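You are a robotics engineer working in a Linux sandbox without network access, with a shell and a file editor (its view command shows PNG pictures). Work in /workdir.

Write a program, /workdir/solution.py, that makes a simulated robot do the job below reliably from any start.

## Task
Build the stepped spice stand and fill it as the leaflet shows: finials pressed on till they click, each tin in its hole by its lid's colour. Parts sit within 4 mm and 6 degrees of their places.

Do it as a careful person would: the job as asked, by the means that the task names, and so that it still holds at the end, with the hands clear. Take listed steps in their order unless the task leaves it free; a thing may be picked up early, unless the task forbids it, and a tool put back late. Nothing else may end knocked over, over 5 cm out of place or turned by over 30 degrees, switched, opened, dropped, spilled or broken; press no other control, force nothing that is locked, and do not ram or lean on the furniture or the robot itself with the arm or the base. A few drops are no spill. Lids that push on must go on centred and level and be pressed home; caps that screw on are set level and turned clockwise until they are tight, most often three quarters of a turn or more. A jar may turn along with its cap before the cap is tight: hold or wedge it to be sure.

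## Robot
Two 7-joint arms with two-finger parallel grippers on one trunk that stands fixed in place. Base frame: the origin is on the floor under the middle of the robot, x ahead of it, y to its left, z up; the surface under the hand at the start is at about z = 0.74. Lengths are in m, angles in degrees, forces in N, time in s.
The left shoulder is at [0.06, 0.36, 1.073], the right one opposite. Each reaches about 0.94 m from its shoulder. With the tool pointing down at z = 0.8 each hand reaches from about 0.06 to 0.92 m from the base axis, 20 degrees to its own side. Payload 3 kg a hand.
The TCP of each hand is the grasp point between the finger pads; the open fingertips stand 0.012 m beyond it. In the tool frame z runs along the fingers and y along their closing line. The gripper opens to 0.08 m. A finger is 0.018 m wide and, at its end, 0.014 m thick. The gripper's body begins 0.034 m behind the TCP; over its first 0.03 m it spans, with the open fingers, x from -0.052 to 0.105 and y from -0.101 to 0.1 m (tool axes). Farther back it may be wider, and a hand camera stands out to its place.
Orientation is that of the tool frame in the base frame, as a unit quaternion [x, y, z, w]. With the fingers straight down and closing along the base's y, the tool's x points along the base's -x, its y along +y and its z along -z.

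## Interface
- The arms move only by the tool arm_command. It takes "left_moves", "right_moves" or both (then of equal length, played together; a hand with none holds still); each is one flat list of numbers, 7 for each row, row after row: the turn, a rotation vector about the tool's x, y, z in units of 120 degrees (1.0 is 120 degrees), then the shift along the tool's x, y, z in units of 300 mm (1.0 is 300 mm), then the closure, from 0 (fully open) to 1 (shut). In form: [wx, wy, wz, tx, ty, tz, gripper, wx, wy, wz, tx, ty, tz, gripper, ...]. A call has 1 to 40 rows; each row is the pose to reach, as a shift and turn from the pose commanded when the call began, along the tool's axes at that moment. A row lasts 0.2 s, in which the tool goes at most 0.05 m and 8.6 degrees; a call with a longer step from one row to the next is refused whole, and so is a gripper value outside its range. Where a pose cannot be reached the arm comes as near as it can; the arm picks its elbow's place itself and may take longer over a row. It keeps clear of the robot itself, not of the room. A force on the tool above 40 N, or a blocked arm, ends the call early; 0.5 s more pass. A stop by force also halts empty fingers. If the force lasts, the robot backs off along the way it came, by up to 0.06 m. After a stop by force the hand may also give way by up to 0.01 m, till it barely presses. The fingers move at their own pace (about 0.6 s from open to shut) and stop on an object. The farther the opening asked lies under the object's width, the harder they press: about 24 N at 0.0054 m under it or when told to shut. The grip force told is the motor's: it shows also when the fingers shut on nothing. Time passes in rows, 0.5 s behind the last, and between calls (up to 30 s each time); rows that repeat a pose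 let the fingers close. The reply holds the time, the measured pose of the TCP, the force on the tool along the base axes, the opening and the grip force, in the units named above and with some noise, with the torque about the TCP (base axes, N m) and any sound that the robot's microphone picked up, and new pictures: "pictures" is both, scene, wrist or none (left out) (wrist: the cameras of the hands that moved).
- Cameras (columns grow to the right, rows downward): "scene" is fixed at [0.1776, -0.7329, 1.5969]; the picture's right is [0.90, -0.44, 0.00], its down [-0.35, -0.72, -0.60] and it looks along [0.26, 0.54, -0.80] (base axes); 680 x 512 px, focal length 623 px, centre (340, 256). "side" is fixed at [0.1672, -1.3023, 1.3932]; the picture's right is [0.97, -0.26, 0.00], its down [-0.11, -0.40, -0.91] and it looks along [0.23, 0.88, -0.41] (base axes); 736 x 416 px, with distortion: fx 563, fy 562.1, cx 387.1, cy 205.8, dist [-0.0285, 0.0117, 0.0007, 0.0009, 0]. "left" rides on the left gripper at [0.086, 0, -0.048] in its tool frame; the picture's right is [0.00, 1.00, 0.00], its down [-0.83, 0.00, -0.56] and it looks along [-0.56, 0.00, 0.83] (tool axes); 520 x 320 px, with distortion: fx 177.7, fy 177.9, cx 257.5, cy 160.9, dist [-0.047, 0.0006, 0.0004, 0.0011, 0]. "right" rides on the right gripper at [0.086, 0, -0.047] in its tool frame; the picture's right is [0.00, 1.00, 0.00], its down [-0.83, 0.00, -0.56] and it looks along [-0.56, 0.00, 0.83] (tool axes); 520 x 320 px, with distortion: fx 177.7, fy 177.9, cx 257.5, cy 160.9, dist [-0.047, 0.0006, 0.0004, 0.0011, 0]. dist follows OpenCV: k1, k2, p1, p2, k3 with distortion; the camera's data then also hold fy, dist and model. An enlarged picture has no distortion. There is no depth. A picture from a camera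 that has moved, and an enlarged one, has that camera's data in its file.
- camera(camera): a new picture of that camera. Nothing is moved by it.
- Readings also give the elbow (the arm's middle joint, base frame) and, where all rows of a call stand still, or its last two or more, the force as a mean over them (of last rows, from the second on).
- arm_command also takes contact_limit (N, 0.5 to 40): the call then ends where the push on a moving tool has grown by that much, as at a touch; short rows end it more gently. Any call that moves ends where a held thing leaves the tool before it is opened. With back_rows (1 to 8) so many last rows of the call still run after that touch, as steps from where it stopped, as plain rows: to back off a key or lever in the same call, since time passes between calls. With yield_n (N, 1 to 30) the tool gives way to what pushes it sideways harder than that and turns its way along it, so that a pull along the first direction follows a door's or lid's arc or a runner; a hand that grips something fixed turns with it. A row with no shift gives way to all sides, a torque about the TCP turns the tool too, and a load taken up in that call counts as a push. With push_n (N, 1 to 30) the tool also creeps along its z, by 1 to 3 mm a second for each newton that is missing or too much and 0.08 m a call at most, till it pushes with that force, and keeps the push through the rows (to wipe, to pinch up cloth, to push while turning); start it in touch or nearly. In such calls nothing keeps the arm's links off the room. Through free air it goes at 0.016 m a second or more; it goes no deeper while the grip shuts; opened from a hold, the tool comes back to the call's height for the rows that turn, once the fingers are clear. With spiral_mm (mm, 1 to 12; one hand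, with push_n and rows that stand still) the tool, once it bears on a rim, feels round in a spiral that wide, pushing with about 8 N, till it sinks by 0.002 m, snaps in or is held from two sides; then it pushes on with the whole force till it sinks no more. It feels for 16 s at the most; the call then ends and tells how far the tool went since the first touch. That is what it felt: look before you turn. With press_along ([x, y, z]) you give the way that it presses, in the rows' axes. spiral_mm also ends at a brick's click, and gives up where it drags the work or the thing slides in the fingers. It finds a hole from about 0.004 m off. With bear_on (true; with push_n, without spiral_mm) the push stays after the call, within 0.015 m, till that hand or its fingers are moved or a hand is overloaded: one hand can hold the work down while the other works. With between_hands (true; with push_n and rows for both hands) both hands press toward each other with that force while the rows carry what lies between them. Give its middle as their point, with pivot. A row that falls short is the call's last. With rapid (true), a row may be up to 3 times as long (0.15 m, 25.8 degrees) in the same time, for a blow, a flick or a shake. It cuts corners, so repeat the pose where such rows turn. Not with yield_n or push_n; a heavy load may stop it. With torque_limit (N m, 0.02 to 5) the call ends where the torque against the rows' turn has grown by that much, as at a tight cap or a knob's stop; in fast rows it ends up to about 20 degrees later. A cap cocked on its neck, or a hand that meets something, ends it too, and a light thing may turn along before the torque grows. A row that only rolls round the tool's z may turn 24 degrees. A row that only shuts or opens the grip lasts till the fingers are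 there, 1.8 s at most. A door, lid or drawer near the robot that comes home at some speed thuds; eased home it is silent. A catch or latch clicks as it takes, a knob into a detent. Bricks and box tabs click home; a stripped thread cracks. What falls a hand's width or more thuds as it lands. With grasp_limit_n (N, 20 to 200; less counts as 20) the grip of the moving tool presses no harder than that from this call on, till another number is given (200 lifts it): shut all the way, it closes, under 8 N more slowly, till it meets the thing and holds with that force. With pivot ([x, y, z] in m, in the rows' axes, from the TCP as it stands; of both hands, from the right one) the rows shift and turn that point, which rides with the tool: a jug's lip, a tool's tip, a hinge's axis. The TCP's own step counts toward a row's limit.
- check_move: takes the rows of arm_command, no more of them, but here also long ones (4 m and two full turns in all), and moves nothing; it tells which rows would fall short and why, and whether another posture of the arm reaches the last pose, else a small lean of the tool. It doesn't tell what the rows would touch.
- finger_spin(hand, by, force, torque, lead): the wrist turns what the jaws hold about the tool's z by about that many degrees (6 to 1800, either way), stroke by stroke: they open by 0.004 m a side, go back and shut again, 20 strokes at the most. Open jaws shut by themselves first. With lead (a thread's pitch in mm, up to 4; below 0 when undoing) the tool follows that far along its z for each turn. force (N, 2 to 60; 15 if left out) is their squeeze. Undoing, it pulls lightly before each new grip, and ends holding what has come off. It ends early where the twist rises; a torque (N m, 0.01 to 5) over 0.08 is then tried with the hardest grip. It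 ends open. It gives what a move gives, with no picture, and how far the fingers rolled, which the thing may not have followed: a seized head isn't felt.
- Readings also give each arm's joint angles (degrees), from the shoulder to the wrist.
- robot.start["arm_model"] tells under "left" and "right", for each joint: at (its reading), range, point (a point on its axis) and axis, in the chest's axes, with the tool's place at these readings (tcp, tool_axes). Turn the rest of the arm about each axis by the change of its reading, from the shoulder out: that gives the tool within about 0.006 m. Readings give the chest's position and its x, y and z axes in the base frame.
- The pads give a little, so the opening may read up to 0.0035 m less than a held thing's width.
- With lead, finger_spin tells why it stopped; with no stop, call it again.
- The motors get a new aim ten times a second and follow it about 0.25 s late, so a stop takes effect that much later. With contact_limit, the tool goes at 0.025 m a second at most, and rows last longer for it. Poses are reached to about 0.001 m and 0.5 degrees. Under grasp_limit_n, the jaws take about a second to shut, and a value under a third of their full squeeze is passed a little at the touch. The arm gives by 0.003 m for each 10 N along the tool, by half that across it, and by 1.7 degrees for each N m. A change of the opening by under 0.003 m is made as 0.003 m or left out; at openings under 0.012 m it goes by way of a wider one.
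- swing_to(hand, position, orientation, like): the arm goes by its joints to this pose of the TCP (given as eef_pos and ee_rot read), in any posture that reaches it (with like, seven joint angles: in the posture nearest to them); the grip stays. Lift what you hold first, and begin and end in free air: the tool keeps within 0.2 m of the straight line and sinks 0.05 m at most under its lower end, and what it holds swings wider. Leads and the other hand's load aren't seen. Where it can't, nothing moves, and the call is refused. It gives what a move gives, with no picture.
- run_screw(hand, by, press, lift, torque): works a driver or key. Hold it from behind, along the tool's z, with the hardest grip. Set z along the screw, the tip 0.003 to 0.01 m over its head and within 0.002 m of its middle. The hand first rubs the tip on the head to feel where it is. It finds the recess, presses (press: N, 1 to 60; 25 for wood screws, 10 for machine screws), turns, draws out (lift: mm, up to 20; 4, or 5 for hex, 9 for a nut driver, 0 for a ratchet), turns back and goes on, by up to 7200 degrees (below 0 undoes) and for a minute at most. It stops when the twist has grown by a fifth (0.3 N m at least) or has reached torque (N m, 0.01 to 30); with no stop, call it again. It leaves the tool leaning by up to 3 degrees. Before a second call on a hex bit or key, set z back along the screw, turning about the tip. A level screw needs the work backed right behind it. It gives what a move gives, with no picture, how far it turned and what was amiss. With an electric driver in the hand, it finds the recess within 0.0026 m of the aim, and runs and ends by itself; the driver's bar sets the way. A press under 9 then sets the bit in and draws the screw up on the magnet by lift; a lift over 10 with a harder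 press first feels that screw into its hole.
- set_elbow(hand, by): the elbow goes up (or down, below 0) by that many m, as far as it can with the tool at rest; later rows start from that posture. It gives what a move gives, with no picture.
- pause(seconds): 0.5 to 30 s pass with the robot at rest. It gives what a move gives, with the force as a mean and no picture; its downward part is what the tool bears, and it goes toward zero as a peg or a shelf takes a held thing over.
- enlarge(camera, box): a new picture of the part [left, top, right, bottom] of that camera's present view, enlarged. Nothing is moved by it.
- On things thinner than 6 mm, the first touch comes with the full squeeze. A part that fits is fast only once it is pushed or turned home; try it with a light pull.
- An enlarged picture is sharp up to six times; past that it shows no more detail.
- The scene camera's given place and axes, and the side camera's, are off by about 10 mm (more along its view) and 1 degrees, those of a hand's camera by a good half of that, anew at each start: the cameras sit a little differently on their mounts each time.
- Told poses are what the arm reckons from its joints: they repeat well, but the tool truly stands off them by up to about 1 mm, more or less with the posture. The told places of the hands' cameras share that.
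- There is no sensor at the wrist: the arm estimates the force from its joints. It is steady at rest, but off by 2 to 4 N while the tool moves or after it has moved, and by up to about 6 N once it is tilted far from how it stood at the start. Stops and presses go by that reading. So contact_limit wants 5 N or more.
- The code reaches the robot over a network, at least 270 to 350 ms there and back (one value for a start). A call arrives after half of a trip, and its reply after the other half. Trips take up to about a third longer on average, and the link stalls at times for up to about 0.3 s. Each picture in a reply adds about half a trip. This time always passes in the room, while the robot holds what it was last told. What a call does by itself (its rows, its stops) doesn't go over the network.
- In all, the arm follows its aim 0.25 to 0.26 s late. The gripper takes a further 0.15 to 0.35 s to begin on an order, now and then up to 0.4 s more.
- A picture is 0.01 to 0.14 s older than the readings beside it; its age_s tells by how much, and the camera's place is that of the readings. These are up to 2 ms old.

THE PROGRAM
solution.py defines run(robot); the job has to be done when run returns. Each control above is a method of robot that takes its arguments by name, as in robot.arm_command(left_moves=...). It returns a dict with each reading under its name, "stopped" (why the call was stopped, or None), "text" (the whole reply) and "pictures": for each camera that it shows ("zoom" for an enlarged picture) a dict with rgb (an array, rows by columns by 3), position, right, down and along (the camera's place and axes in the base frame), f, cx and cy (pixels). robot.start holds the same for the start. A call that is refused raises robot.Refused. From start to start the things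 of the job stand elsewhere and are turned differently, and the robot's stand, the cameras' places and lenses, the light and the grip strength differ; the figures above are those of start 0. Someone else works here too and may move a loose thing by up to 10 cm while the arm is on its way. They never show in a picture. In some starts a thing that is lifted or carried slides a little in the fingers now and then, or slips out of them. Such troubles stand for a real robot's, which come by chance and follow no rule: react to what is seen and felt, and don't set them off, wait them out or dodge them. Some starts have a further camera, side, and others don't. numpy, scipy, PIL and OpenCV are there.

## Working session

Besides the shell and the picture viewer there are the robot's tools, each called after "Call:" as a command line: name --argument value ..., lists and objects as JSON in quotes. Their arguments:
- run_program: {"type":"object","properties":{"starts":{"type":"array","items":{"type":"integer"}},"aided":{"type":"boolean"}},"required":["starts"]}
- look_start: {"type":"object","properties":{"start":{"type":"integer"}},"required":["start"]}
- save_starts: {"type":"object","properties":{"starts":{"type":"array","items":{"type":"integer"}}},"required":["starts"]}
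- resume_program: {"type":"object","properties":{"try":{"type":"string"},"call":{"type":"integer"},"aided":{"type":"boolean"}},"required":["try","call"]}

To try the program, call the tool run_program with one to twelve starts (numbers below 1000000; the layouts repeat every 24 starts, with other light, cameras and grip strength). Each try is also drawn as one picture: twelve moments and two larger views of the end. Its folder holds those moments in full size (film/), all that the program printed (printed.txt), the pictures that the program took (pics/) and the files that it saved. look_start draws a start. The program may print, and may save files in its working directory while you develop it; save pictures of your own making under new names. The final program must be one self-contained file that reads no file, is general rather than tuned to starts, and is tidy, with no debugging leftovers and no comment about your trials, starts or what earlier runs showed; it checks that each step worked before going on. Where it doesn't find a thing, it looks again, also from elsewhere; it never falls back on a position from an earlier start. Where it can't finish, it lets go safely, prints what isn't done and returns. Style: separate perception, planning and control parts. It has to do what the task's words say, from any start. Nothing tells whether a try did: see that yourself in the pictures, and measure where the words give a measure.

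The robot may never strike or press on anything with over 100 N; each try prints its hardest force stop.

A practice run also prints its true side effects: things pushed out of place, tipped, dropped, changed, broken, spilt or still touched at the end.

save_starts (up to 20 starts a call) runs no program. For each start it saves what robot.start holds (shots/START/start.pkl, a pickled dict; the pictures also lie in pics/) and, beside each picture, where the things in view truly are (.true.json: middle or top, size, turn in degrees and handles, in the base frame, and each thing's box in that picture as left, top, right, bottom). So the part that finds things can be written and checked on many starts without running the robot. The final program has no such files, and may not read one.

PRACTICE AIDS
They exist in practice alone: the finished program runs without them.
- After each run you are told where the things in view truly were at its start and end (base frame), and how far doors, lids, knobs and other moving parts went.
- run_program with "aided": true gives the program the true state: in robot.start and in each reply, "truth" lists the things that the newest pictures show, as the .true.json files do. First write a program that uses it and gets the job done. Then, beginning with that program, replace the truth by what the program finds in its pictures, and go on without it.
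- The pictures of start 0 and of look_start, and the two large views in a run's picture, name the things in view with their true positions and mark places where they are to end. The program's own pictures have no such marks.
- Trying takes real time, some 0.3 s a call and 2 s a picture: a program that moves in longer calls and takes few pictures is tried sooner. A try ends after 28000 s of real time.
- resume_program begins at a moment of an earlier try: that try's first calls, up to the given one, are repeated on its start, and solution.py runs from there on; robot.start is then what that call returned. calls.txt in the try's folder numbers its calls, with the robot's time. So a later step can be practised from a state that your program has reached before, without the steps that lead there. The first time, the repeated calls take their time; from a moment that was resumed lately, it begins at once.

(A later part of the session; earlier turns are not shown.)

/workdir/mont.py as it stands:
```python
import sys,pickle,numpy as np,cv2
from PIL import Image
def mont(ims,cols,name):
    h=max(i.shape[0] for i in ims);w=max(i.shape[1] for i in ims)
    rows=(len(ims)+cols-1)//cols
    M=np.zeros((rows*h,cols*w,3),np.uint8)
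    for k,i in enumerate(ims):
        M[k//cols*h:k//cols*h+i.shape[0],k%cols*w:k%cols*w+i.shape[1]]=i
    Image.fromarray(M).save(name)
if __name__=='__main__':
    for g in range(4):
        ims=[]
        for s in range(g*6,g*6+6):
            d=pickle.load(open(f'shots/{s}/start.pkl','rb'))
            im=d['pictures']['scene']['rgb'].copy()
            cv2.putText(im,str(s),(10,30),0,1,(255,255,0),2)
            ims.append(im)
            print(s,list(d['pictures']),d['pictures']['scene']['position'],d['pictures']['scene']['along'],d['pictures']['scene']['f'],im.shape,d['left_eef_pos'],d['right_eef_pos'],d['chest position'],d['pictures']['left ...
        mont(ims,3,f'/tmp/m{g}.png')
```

Call:
run_program --starts '[0,2,4,5,9,10,11,14,15,17,19,23]' --aided true

```text
start 0: the program ran to its end; ended at 60 s after 37 calls; force stops 0; side effects: none; picture: runs/007_start0/film.png
truly, at the start (base frame, m): rack plinth middle [0.407, -0.065, 0.769], turned -92.0 degrees; stepped side middle [0.392, -0.265, 0.799], turned -92.0 degrees; stepped side middle [0.391, -0.315, 0.799], turned -92.0 degrees; riser block middle [0.448, -0.472, 0.768], turned -71.0 degrees; holed rail middle [0.54, -0.069, 0.756], turned -92.0 degrees; holed rail middle [0.643, -0.068, 0.756], turned -99.0 degrees; basil tin middle [0.564, 0.144, 0.792], turned -107.0 degrees; caraway tin middle [0.43, 0.214, 0.792], turned -90.0 degrees; chilli tin middle [0.499, 0.225, 0.792], turned -1.0 degrees; fennel tin middle [0.663, 0.122, 0.792], turned -6.0 degrees; juniper tin middle [0.362, 0.216, 0.792], turned -90.0 degrees; mace tin middle [0.496, 0.146, 0.792], turned -73.0 degrees; mustard tin middle [0.651, 0.238, 0.792], turned -158.0 degrees; nigella tin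 middle [0.33, 0.156, 0.792], turned -135.0 degrees; sesame tin middle [0.566, 0.211, 0.792], turned -73.0 degrees; sumac tin middle [0.388, 0.147, 0.792], turned 82.0 degrees
truly, at the end (base frame, m): rack plinth middle [0.407, -0.065, 0.769], turned -92.0 degrees; stepped side middle [0.392, -0.265, 0.799], turned -92.0 degrees; stepped side middle [0.391, -0.315, 0.799], turned -92.0 degrees; riser block middle [0.448, -0.472, 0.768], turned -71.0 degrees; holed rail middle [0.54, -0.069, 0.756], turned -92.0 degrees; holed rail middle [0.643, -0.068, 0.756], turned -99.0 degrees; basil tin middle [0.564, 0.144, 0.792], turned -107.0 degrees; caraway tin middle [0.43, 0.214, 0.792], turned -90.0 degrees; chilli tin middle [0.499, 0.225, 0.792], turned -1.0 degrees; fennel tin middle [0.663, 0.122, 0.792], turned -6.0 degrees; juniper tin middle [0.362, 0.216, 0.792], turned -90.0 degrees; mace tin middle [0.496, 0.146, 0.792], turned -73.0 degrees; mustard tin middle [0.651, 0.238, 0.792], turned -158.0 degrees; nigella tin middle [0.33, 0.156, 0.792], turned -135.0 degrees; sesame tin middle [0.566, 0.211, 0.792], turned -73.0 degrees; sumac tin middle [0.388, 0.147, 0.792], turned 82.0 degrees

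start 2: the program ran to its end; ended at 63 s after 37 calls; force stops 0; side effects: none; picture: runs/007_start2/film.png
truly, at the start (base frame, m): rack plinth middle [0.361, -0.088, 0.769], turned -87.0 degrees; stepped side middle [0.36, -0.288, 0.799], turned -87.0 degrees; stepped side middle [0.363, -0.338, 0.799], turned -87.0 degrees; riser block middle [0.399, -0.49, 0.767], turned 155.0 degrees; holed rail middle [0.494, -0.082, 0.756], turned -87.0 degrees; holed rail middle [0.58, -0.078, 0.756], turned -87.0 degrees; basil tin middle [0.501, 0.119, 0.792], turned -143.0 degrees; caraway tin middle [0.342, 0.292, 0.758], turned -179.0 degrees; chilli tin middle [0.432, 0.195, 0.792], turned -68.0 degrees; fennel tin middle [0.58, 0.108, 0.792], turned -153.0 degrees; juniper tin middle [0.268, 0.209, 0.792], turned 87.0 degrees; mace tin middle [0.435, 0.129, 0.792], turned -68.0 degrees; mustard tin middle [0.561, 0.232, 0.792], turned 1.0 degrees; nigella tin middle [0.299, 0.122, 0.792], turned -85.0 degrees; sesame tin middle [0.499, 0.199, 0.792], turned -68.0 degrees; sumac tin middle [0.358, 0.134, 0.792], turned -98.0 degrees
truly, at the end (base frame, m): rack plinth middle [0.361, -0.088, 0.769], turned -87.0 degrees; stepped side middle [0.36, -0.288, 0.799], turned -87.0 degrees; stepped side middle [0.363, -0.338, 0.799], turned -87.0 degrees; riser block middle [0.399, -0.49, 0.767], turned 155.0 degrees; holed rail middle [0.494, -0.082, 0.756], turned -87.0 degrees; holed rail middle [0.58, -0.078, 0.756], turned -87.0 degrees; basil tin middle [0.501, 0.119, 0.792], turned -143.0 degrees; caraway tin middle [0.342, 0.292, 0.758], turned -179.0 degrees; chilli tin middle [0.432, 0.195, 0.792], turned -68.0 degrees;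 fennel tin middle [0.58, 0.108, 0.792], turned -153.0 degrees; juniper tin middle [0.268, 0.209, 0.792], turned 87.0 degrees; mace tin middle [0.435, 0.129, 0.792], turned -68.0 degrees; mustard tin middle [0.561, 0.232, 0.792], turned 1.0 degrees; nigella tin middle [0.299, 0.122, 0.792], turned -85.0 degrees; sesame tin middle [0.499, 0.199, 0.792], turned -68.0 degrees; sumac tin middle [0.358, 0.134, 0.792], turned -98.0 degrees

start 4: the program ran to its end; ended at 60 s after 37 calls; force stops 0; side effects: none; picture: runs/007_start4/film.png
truly, at the start (base frame, m): rack plinth middle [0.452, 0.024, 0.769], turned -90.0 degrees; stepped side middle [0.443, -0.176, 0.799], turned -90.0 degrees; stepped side middle [0.443, -0.226, 0.799], turned -90.0 degrees; riser block middle [0.497, -0.379, 0.768], turned -88.0 degrees; holed rail middle [0.585, 0.025, 0.756], turned -90.0 degrees; holed rail middle [0.701, 0.0, 0.756], turned 100.0 degrees; basil tin middle [0.601, 0.238, 0.792], turned -105.0 degrees; caraway tin middle [0.465, 0.304, 0.792], turned -88.0 degrees; chilli tin middle [0.533, 0.305, 0.792], turned -71.0 degrees; fennel tin middle [0.669, 0.239, 0.792], turned -105.0 degrees; juniper tin middle [0.386, 0.323, 0.792], turned -179.0 degrees; mace tin middle [0.533, 0.238, 0.792], turned -71.0 degrees; mustard tin middle [0.702, 0.321, 0.792], turned 163.0 degrees; nigella tin middle [0.38, 0.266, 0.792], turned -13.0 degrees; sesame tin middle [0.601, 0.305, 0.792], turned -71.0 degrees; sumac tin middle [0.465, 0.237, 0.792], turned -105.0 degrees
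truly, at the end (base frame, m): rack plinth middle [0.452, 0.024, 0.769], turned -90.0 degrees; stepped side middle [0.443, -0.176, 0.799], turned -90.0 degrees; stepped side middle [0.443, -0.226, 0.799], turned -90.0 degrees; riser block middle [0.497, -0.379, 0.768], turned -88.0 degrees; holed rail middle [0.585, 0.025, 0.756], turned -90.0 degrees; holed rail middle [0.701, 0.0, 0.756], turned 100.0 degrees; basil tin middle [0.601, 0.238, 0.792], turned -105.0 degrees; caraway tin middle [0.465, 0.304, 0.792], turned -88.0 degrees; chilli tin middle [0.533, 0.305, 0.792], turned -71.0 degrees; fennel tin middle [0.669, 0.239, 0.792], turned -105.0 degrees; juniper tin middle [0.386, 0.323, 0.792], turned -179.0 degrees; mace tin middle [0.533, 0.238, 0.792], turned -71.0 degrees; mustard tin middle [0.702, 0.321, 0.792], turned 163.0 degrees; nigella tin middle [0.38, 0.266, 0.792], turned -13.0 degrees; sesame tin middle [0.601, 0.305, 0.792], turned -71.0 degrees; sumac tin middle [0.465, 0.237, 0.792], turned -105.0 degrees

start 5: the program ran to its end; ended at 63 s after 37 calls; force stops 0; side effects: none; picture: runs/007_start5/film.png
truly, at the start (base frame, m): rack plinth middle [0.459, -0.086, 0.769], turned -92.0 degrees; stepped side middle [0.442, -0.285, 0.799], turned -92.0 degrees; stepped side middle [0.441, -0.335, 0.799], turned -92.0 degrees; riser block middle [0.537, -0.458, 0.769], turned 158.0 degrees; holed rail middle [0.591, -0.09, 0.756], turned -92.0 degrees; holed rail middle [0.677, -0.093, 0.756], turned -92.0 degrees; basil tin middle [0.616, 0.122, 0.792], turned -107.0 degrees; caraway tin middle [0.471, 0.287, 0.758], turned 53.0 degrees; chilli tin middle [0.554, 0.291, 0.758], turned 179.0 degrees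; fennel tin middle [0.684, 0.12, 0.792], turned -107.0 degrees; juniper tin middle [0.39, 0.202, 0.792], turned 132.0 degrees; mace tin middle [0.542, 0.112, 0.792], turned -133.0 degrees; mustard tin middle [0.684, 0.196, 0.792], turned 55.0 degrees; nigella tin middle [0.372, 0.133, 0.792], turned 160.0 degrees; sesame tin middle [0.618, 0.189, 0.792], turned -73.0 degrees; sumac tin middle [0.461, 0.12, 0.792], turned -12.0 degrees
truly, at the end (base frame, m): rack plinth middle [0.459, -0.086, 0.769], turned -92.0 degrees; stepped side middle [0.442, -0.285, 0.799], turned -92.0 degrees; stepped side middle [0.441, -0.335, 0.799], turned -92.0 degrees; riser block middle [0.537, -0.458, 0.769], turned 158.0 degrees; holed rail middle [0.591, -0.09, 0.756], turned -92.0 degrees; holed rail middle [0.677, -0.093, 0.756], turned -92.0 degrees; basil tin middle [0.616, 0.122, 0.792], turned -107.0 degrees; caraway tin middle [0.471, 0.287, 0.758], turned 53.0 degrees; chilli tin middle [0.554, 0.291, 0.758], turned 179.0 degrees; fennel tin middle [0.684, 0.12, 0.792], turned -107.0 degrees; juniper tin middle [0.39, 0.202, 0.792], turned 132.0 degrees; mace tin middle [0.542, 0.112, 0.792], turned -133.0 degrees; mustard tin middle [0.684, 0.196, 0.792], turned 55.0 degrees; nigella tin middle [0.372, 0.133, 0.792], turned 160.0 degrees; sesame tin middle [0.618, 0.189, 0.792], turned -73.0 degrees; sumac tin middle [0.461, 0.12, 0.792], turned -12.0 degrees

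start 9: the program ran to its end; ended at 62 s after 37 calls; force stops 0; side effects: none; picture: runs/007_start9/film.png
truly, at the start (base frame, m): rack plinth middle [0.433, -0.044, 0.769], turned -91.0 degrees; stepped side middle [0.42, -0.244, 0.799], turned -91.0 degrees; stepped side middle [0.419, -0.294, 0.799], turned -91.0 degrees; riser block middle [0.433, -0.451, 0.764], turned 180.0 degrees; holed rail middle [0.566, -0.046, 0.756], turned -91.0 degrees; holed rail middle [0.652, -0.048, 0.756], turned -91.0 degrees; basil tin middle [0.588, 0.166, 0.792], turned -106.0 degrees; caraway tin middle [0.453, 0.236, 0.792], turned -89.0 degrees; chilli tin middle [0.521, 0.234, 0.792], turned -72.0 degrees; fennel tin middle [0.656, 0.165, 0.792], turned -106.0 degrees; juniper tin middle [0.368, 0.253, 0.792], turned -6.0 degrees; mace tin middle [0.52, 0.167, 0.792], turned -72.0 degrees; mustard tin middle [0.683, 0.232, 0.792], turned 153.0 degrees; nigella tin middle [0.384, 0.17, 0.792], turned -89.0 degrees; sesame tin middle [0.589, 0.233, 0.792], turned -72.0 degrees; sumac tin middle [0.452, 0.169, 0.792], turned -106.0 degrees
truly, at the end (base frame, m): rack plinth middle [0.433, -0.044, 0.769], turned -91.0 degrees; stepped side middle [0.42, -0.244, 0.799], turned -91.0 degrees; stepped side middle [0.419, -0.294, 0.799], turned -91.0 degrees; riser block middle [0.433, -0.451, 0.764], turned 180.0 degrees; holed rail middle [0.566, -0.046, 0.756], turned -91.0 degrees; holed rail middle [0.652, -0.048, 0.756], turned -91.0 degrees; basil tin middle [0.588, 0.166, 0.792], turned -106.0 degrees; caraway tin middle [0.453, 0.236, 0.792], turned -89.0 degrees; chilli tin middle [0.521, 0.234, 0.792], turned -72.0 degrees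; fennel tin middle [0.656, 0.165, 0.792], turned -106.0 degrees; juniper tin middle [0.368, 0.253, 0.792], turned -6.0 degrees; mace tin middle [0.52, 0.167, 0.792], turned -72.0 degrees; mustard tin middle [0.683, 0.232, 0.792], turned 153.0 degrees; nigella tin middle [0.384, 0.17, 0.792], turned -89.0 degrees; sesame tin middle [0.589, 0.233, 0.792], turned -72.0 degrees; sumac tin middle [0.452, 0.169, 0.792], turned -106.0 degrees

start 10: the program ran to its end; ended at 63 s after 37 calls; force stops 0; side effects: none; picture: runs/007_start10/film.png
truly, at the start (base frame, m): rack plinth middle [0.542, -0.116, 0.769], turned -91.0 degrees; stepped side middle [0.53, -0.316, 0.799], turned -91.0 degrees; stepped side middle [0.529, -0.366, 0.799], turned -91.0 degrees; riser block middle [0.724, -0.479, 0.769], turned 9.0 degrees; holed rail middle [0.675, -0.118, 0.756], turned -91.0 degrees; holed rail middle [0.761, -0.119, 0.756], turned -91.0 degrees; basil tin middle [0.696, 0.095, 0.792], turned -106.0 degrees; caraway tin middle [0.561, 0.163, 0.792], turned -89.0 degrees; chilli tin middle [0.629, 0.163, 0.792], turned -72.0 degrees; fennel tin middle [0.764, 0.094, 0.792], turned -106.0 degrees; juniper tin middle [0.481, 0.185, 0.792], turned -126.0 degrees; mace tin middle [0.628, 0.096, 0.792], turned -72.0 degrees; mustard tin middle [0.789, 0.182, 0.792], turned 53.0 degrees; nigella tin middle [0.492, 0.097, 0.792], turned -89.0 degrees; sesame tin middle [0.697, 0.162, 0.792], turned -72.0 degrees; sumac tin middle [0.56, 0.096, 0.792], turned -106.0 degrees
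truly, at the end (base frame, m): rack plinth middle [0.542, -0.116, 0.769], turned -91.0 degrees; stepped side middle [0.53, -0.316, 0.799], turned -91.0 degrees; stepped side middle [0.529, -0.366, 0.799], turned -91.0 degrees; riser block middle [0.724, -0.479, 0.769], turned 9.0 degrees; holed rail middle [0.675, -0.118, 0.756], turned -91.0 degrees; holed rail middle [0.761, -0.119, 0.756], turned -91.0 degrees; basil tin middle [0.696, 0.095, 0.792], turned -106.0 degrees; caraway tin middle [0.561, 0.163, 0.792], turned -89.0 degrees; chilli tin middle [0.629, 0.163, 0.792], turned -72.0 degrees; fennel tin middle [0.764, 0.094, 0.792], turned -106.0 degrees; juniper tin middle [0.481, 0.185, 0.792], turned -126.0 degrees; mace tin middle [0.628, 0.096, 0.792], turned -72.0 degrees; mustard tin middle [0.789, 0.182, 0.792], turned 53.0 degrees; nigella tin middle [0.492, 0.097, 0.792], turned -89.0 degrees; sesame tin middle [0.697, 0.162, 0.792], turned -72.0 degrees; sumac tin middle [0.56, 0.096, 0.792], turned -106.0 degrees

start 11: the program ran to its end; ended at 60 s after 37 calls; force stops 0; side effects: none; picture: runs/007_start11/film.png
truly, at the start (base frame, m): rack plinth middle [0.371, -0.063, 0.769], turned -93.0 degrees; stepped side middle [0.352, -0.263, 0.799], turned -93.0 degrees; stepped side middle [0.35, -0.313, 0.799], turned -93.0 degrees; riser block middle [0.458, -0.44, 0.769], turned -178.0 degrees; holed rail middle [0.504, -0.069, 0.756], turned -93.0 degrees; holed rail middle [0.59, -0.073, 0.756], turned -93.0 degrees; basil tin middle [0.531, 0.143, 0.792], turned -108.0 degrees; caraway tin middle [0.398, 0.216, 0.792], turned -91.0 degrees; chilli tin middle [0.466, 0.213, 0.792], turned -74.0 degrees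; fennel tin middle [0.599, 0.14, 0.792], turned -108.0 degrees; juniper tin middle [0.302, 0.247, 0.792], turned -121.0 degrees; mace tin middle [0.463, 0.146, 0.792], turned -74.0 degrees; mustard tin middle [0.61, 0.226, 0.792], turned 31.0 degrees; nigella tin middle [0.311, 0.138, 0.792], turned -112.0 degrees; sesame tin middle [0.544, 0.304, 0.758], turned -3.0 degrees; sumac tin middle [0.395, 0.149, 0.792], turned -108.0 degrees
truly, at the end (base frame, m): rack plinth middle [0.371, -0.063, 0.769], turned -93.0 degrees; stepped side middle [0.352, -0.263, 0.799], turned -93.0 degrees; stepped side middle [0.35, -0.313, 0.799], turned -93.0 degrees; riser block middle [0.458, -0.44, 0.769], turned -178.0 degrees; holed rail middle [0.504, -0.069, 0.756], turned -93.0 degrees; holed rail middle [0.59, -0.073, 0.756], turned -93.0 degrees; basil tin middle [0.531, 0.143, 0.792], turned -108.0 degrees; caraway tin middle [0.398, 0.216, 0.792], turned -91.0 degrees; chilli tin middle [0.466, 0.213, 0.792], turned -74.0 degrees; fennel tin middle [0.599, 0.14, 0.792], turned -108.0 degrees; juniper tin middle [0.302, 0.247, 0.792], turned -121.0 degrees; mace tin middle [0.463, 0.146, 0.792], turned -74.0 degrees; mustard tin middle [0.61, 0.226, 0.792], turned 31.0 degrees; nigella tin middle [0.311, 0.138, 0.792], turned -112.0 degrees; sesame tin middle [0.544, 0.304, 0.758], turned -3.0 degrees; sumac tin middle [0.395, 0.149, 0.792], turned -108.0 degrees

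start 14: the program ran to its end; ended at 61 s after 37 calls; force stops 0; side effects: none; picture: runs/007_start14/film.png
truly, at the start (base frame, m): rack plinth middle [0.535, -0.013, 0.769], turned -89.0 degrees; stepped side middle [0.528, -0.213, 0.799], turned -89.0 degrees; stepped side middle [0.529, -0.263, 0.799], turned -89.0 degrees; riser block middle [0.696, -0.4, 0.769], turned -45.0 degrees; holed rail middle [0.668, -0.011, 0.756], turned -89.0 degrees; holed rail middle [0.754, -0.01, 0.756], turned -89.0 degrees; basil tin middle [0.682, 0.202, 0.792], turned -104.0 degrees; caraway tin middle [0.545, 0.267, 0.792], turned -87.0 degrees; chilli tin middle [0.613, 0.268, 0.792], turned -70.0 degrees; fennel tin middle [0.745, 0.227, 0.792], turned -119.0 degrees; juniper tin middle [0.445, 0.359, 0.758], turned -179.0 degrees; mace tin middle [0.608, 0.189, 0.792], turned -64.0 degrees; mustard tin middle [0.76, 0.379, 0.758], turned -179.0 degrees; nigella tin middle [0.444, 0.178, 0.792], turned 85.0 degrees; sesame tin middle [0.694, 0.297, 0.792], turned 165.0 degrees; sumac tin middle [0.52, 0.188, 0.792], turned -118.0 degrees
truly, at the end (base frame, m): rack plinth middle [0.535, -0.013, 0.769], turned -89.0 degrees; stepped side middle [0.528, -0.213, 0.799], turned -89.0 degrees; stepped side middle [0.529, -0.263, 0.799], turned -89.0 degrees; riser block middle [0.696, -0.4, 0.769], turned -45.0 degrees; holed rail middle [0.668, -0.011, 0.756], turned -89.0 degrees; holed rail middle [0.754, -0.01, 0.756], turned -89.0 degrees; basil tin middle [0.682, 0.202, 0.792], turned -104.0 degrees; caraway tin middle [0.545, 0.267, 0.792], turned -87.0 degrees; chilli tin middle [0.613, 0.268, 0.792], turned -70.0 degrees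; fennel tin middle [0.745, 0.227, 0.792], turned -119.0 degrees; juniper tin middle [0.445, 0.359, 0.758], turned -179.0 degrees; mace tin middle [0.608, 0.189, 0.792], turned -64.0 degrees; mustard tin middle [0.76, 0.379, 0.758], turned -179.0 degrees; nigella tin middle [0.444, 0.178, 0.792], turned 85.0 degrees; sesame tin middle [0.694, 0.297, 0.792], turned 165.0 degrees; sumac tin middle [0.52, 0.188, 0.792], turned -118.0 degrees

start 15: the program ran to its end; ended at 60 s after 37 calls; force stops 0; side effects: none; picture: runs/007_start15/film.png
truly, at the start (base frame, m): rack plinth middle [0.488, -0.013, 0.769], turned -89.0 degrees; stepped side middle [0.483, -0.213, 0.799], turned -89.0 degrees; stepped side middle [0.484, -0.263, 0.799], turned -89.0 degrees; riser block middle [0.558, -0.382, 0.769], turned 161.0 degrees; holed rail middle [0.621, -0.01, 0.756], turned -89.0 degrees; holed rail middle [0.707, -0.008, 0.756], turned -89.0 degrees; basil tin middle [0.635, 0.203, 0.792], turned -104.0 degrees; caraway tin middle [0.497, 0.267, 0.792], turned -87.0 degrees; chilli tin middle [0.565, 0.269, 0.792], turned -70.0 degrees; fennel tin middle [0.703, 0.205, 0.792], turned -104.0 degrees; juniper tin middle [0.435, 0.288, 0.792], turned 113.0 degrees; mace tin middle [0.567, 0.202, 0.792], turned -70.0 degrees; mustard tin middle [0.696, 0.285, 0.792], turned 168.0 degrees; nigella tin middle [0.403, 0.224, 0.792], turned 29.0 degrees; sesame tin middle [0.626, 0.376, 0.758], turned 3.0 degrees; sumac tin middle [0.499, 0.2, 0.792], turned -104.0 degrees
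truly, at the end (base frame, m): rack plinth middle [0.488, -0.013, 0.769], turned -89.0 degrees; stepped side middle [0.483, -0.213, 0.799], turned -89.0 degrees; stepped side middle [0.484, -0.263, 0.799], turned -89.0 degrees; riser block middle [0.558, -0.382, 0.769], turned 161.0 degrees; holed rail middle [0.621, -0.01, 0.756], turned -89.0 degrees; holed rail middle [0.707, -0.008, 0.756], turned -89.0 degrees; basil tin middle [0.635, 0.203, 0.792], turned -104.0 degrees; caraway tin middle [0.497, 0.267, 0.792], turned -87.0 degrees; chilli tin middle [0.565, 0.269, 0.792], turned -70.0 degrees; fennel tin middle [0.703, 0.205, 0.792], turned -104.0 degrees; juniper tin middle [0.435, 0.288, 0.792], turned 113.0 degrees; mace tin middle [0.567, 0.202, 0.792], turned -70.0 degrees; mustard tin middle [0.696, 0.285, 0.792], turned 168.0 degrees; nigella tin middle [0.403, 0.224, 0.792], turned 29.0 degrees; sesame tin middle [0.626, 0.376, 0.758], turned 3.0 degrees; sumac tin middle [0.499, 0.2, 0.792], turned -104.0 degrees

start 17: the program ran to its end; ended at 60 s after 37 calls; force stops 0; side effects: none; picture: runs/007_start17/film.png
truly, at the start (base frame, m): rack plinth middle [0.514, -0.045, 0.769], turned -90.0 degrees; stepped side middle [0.504, -0.245, 0.799], turned -90.0 degrees; stepped side middle [0.504, -0.295, 0.799], turned -90.0 degrees; riser block middle [0.686, -0.415, 0.769], turned 157.0 degrees; holed rail middle [0.647, -0.045, 0.756], turned -90.0 degrees; holed rail middle [0.757, -0.044, 0.756], turned 84.0 degrees; basil tin middle [0.665, 0.168, 0.792], turned -105.0 degrees; caraway tin middle [0.519, 0.268, 0.792], turned 93.0 degrees; chilli tin middle [0.591, 0.256, 0.792], turned -125.0 degrees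; fennel tin middle [0.737, 0.207, 0.792], turned -13.0 degrees; juniper tin middle [0.444, 0.255, 0.792], turned -31.0 degrees; mace tin middle [0.597, 0.168, 0.792], turned -71.0 degrees; mustard tin middle [0.762, 0.337, 0.758], turned -180.0 degrees; nigella tin middle [0.461, 0.168, 0.792], turned -88.0 degrees; sesame tin middle [0.705, 0.289, 0.78], turned 165.0 degrees; sumac tin middle [0.529, 0.168, 0.792], turned -105.0 degrees
truly, at the end (base frame, m): rack plinth middle [0.514, -0.045, 0.769], turned -90.0 degrees; stepped side middle [0.504, -0.245, 0.799], turned -90.0 degrees; stepped side middle [0.504, -0.295, 0.799], turned -90.0 degrees; riser block middle [0.686, -0.415, 0.769], turned 157.0 degrees; holed rail middle [0.647, -0.045, 0.756], turned -90.0 degrees; holed rail middle [0.757, -0.044, 0.756], turned 84.0 degrees; basil tin middle [0.665, 0.168, 0.792], turned -105.0 degrees; caraway tin middle [0.519, 0.268, 0.792], turned 93.0 degrees; chilli tin middle [0.591, 0.256, 0.792], turned -125.0 degrees; fennel tin middle [0.737, 0.207, 0.792], turned -13.0 degrees; juniper tin middle [0.444, 0.255, 0.792], turned -31.0 degrees; mace tin middle [0.597, 0.168, 0.792], turned -71.0 degrees; mustard tin middle [0.762, 0.337, 0.758], turned -180.0 degrees; nigella tin middle [0.461, 0.168, 0.792], turned -88.0 degrees; sesame tin middle [0.705, 0.289, 0.78], turned 165.0 degrees; sumac tin middle [0.529, 0.168, 0.792], turned -105.0 degrees

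start 19: the program ran to its end; ended at 62 s after 37 calls; force stops 0; side effects: none; picture: runs/007_start19/film.png
truly, at the start (base frame, m): rack plinth middle [0.458, -0.024, 0.769], turned -90.0 degrees; stepped side middle [0.448, -0.224, 0.799], turned -90.0 degrees; stepped side middle [0.448, -0.274, 0.799], turned -90.0 degrees; riser block middle [0.533, -0.354, 0.769], turned 0.0 degrees; holed rail middle [0.591, -0.024, 0.756], turned -90.0 degrees; holed rail middle [0.677, -0.024, 0.756], turned -90.0 degrees; basil tin middle [0.609, 0.189, 0.792], turned -105.0 degrees; caraway tin middle [0.473, 0.256, 0.792], turned -88.0 degrees; chilli tin middle [0.541, 0.256, 0.792], turned -71.0 degrees; fennel tin middle [0.692, 0.174, 0.792], turned 15.0 degrees; juniper tin middle [0.384, 0.272, 0.792], turned 31.0 degrees; mace tin middle [0.541, 0.189, 0.792], turned -71.0 degrees; mustard tin middle [0.699, 0.278, 0.792], turned 55.0 degrees; nigella tin middle [0.377, 0.184, 0.792], turned 16.0 degrees; sesame tin middle [0.635, 0.364, 0.758], turned 2.0 degrees; sumac tin middle [0.473, 0.189, 0.792], turned -105.0 degrees
truly, at the end (base frame, m): rack plinth middle [0.458, -0.024, 0.769], turned -90.0 degrees; stepped side middle [0.448, -0.224, 0.799], turned -90.0 degrees; stepped side middle [0.448, -0.274, 0.799], turned -90.0 degrees; riser block middle [0.533, -0.354, 0.769], turned 0.0 degrees; holed rail middle [0.591, -0.024, 0.756], turned -90.0 degrees; holed rail middle [0.677, -0.024, 0.756], turned -90.0 degrees; basil tin middle [0.609, 0.189, 0.792], turned -105.0 degrees; caraway tin middle [0.473, 0.256, 0.792], turned -88.0 degrees; chilli tin middle [0.541, 0.256, 0.792], turned -71.0 degrees;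 fennel tin middle [0.692, 0.174, 0.792], turned 15.0 degrees; juniper tin middle [0.384, 0.272, 0.792], turned 31.0 degrees; mace tin middle [0.541, 0.189, 0.792], turned -71.0 degrees; mustard tin middle [0.699, 0.278, 0.792], turned 55.0 degrees; nigella tin middle [0.377, 0.184, 0.792], turned 16.0 degrees; sesame tin middle [0.635, 0.364, 0.758], turned 2.0 degrees; sumac tin middle [0.473, 0.189, 0.792], turned -105.0 degrees

start 23: the program ran to its end; ended at 64 s after 37 calls; force stops 0; side effects: none; picture: runs/007_start23/film.png
truly, at the start (base frame, m): rack plinth middle [0.375, -0.198, 0.769], turned -88.0 degrees; stepped side middle [0.373, -0.398, 0.799], turned -88.0 degrees; stepped side middle [0.375, -0.448, 0.799], turned -88.0 degrees; riser block middle [0.463, -0.525, 0.769], turned 2.0 degrees; holed rail middle [0.508, -0.193, 0.756], turned -88.0 degrees; holed rail middle [0.594, -0.189, 0.756], turned -88.0 degrees; basil tin middle [0.518, 0.021, 0.792], turned -103.0 degrees; caraway tin middle [0.353, 0.137, 0.78], turned 113.0 degrees; chilli tin middle [0.448, 0.085, 0.792], turned -69.0 degrees; fennel tin middle [0.604, 0.025, 0.792], turned 64.0 degrees; juniper tin middle [0.312, 0.08, 0.792], turned -86.0 degrees; mace tin middle [0.45, 0.018, 0.792], turned -69.0 degrees; mustard tin middle [0.604, 0.189, 0.758], turned -178.0 degrees; nigella tin middle [0.314, 0.013, 0.792], turned -86.0 degrees; sesame tin middle [0.516, 0.088, 0.792], turned -69.0 degrees; sumac tin middle [0.382, 0.016, 0.792], turned -103.0 degrees
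truly, at the end (base frame, m): rack plinth middle [0.375, -0.198, 0.769], turned -88.0 degrees; stepped side middle [0.373, -0.398, 0.799], turned -88.0 degrees; stepped side middle [0.375, -0.448, 0.799], turned -88.0 degrees; riser block middle [0.463, -0.525, 0.769], turned 2.0 degrees; holed rail middle [0.508, -0.193, 0.756], turned -88.0 degrees; holed rail middle [0.594, -0.189, 0.756], turned -88.0 degrees; basil tin middle [0.518, 0.021, 0.792], turned -103.0 degrees; caraway tin middle [0.353, 0.137, 0.78], turned 113.0 degrees; chilli tin middle [0.448, 0.085, 0.792], turned -69.0 degrees; fennel tin middle [0.604, 0.025, 0.792], turned 64.0 degrees; juniper tin middle [0.312, 0.08, 0.792], turned -86.0 degrees; mace tin middle [0.45, 0.018, 0.792], turned -69.0 degrees; mustard tin middle [0.604, 0.189, 0.758], turned -178.0 degrees; nigella tin middle [0.314, 0.013, 0.792], turned -86.0 degrees; sesame tin middle [0.516, 0.088, 0.792], turned -69.0 degrees; sumac tin middle [0.382, 0.016, 0.792], turned -103.0 degrees
```

```bash
cd /workdir; cat runs/007_start*/printed.txt | head
python3 -c "
from mont import *
L=pickle.load(open('runs/007_start11/log.pkl','rb'))
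print([(i,l['tag'],round(l['pic']['f'])) for i,l in enumerate(L)])
mont([l['pic']['rgb'] for i,l in enumerate(L) if i not in(12,13,14)],4,'/tmp/a.png')
"
```

```text
[(0, 'over', 247), (1, 'cal', 276), (2, 'cal', 196), (3, 'cal', 246), (4, 'cal', 301), (5, 'zone', 293), (6, 'zone', 362), (7, 'zone', 293), (8, 'zone', 362), (9, 'leaf', 267), (10, 'leaf', 779), (11, 'cal', 280), (12, 'cal', 198), (13, 'cal', 246), (14, 'cal', 302), (15, 'zone', 326), (16, 'zone', 434), (17, 'zone', 327), (18, 'zone', 434)]
```

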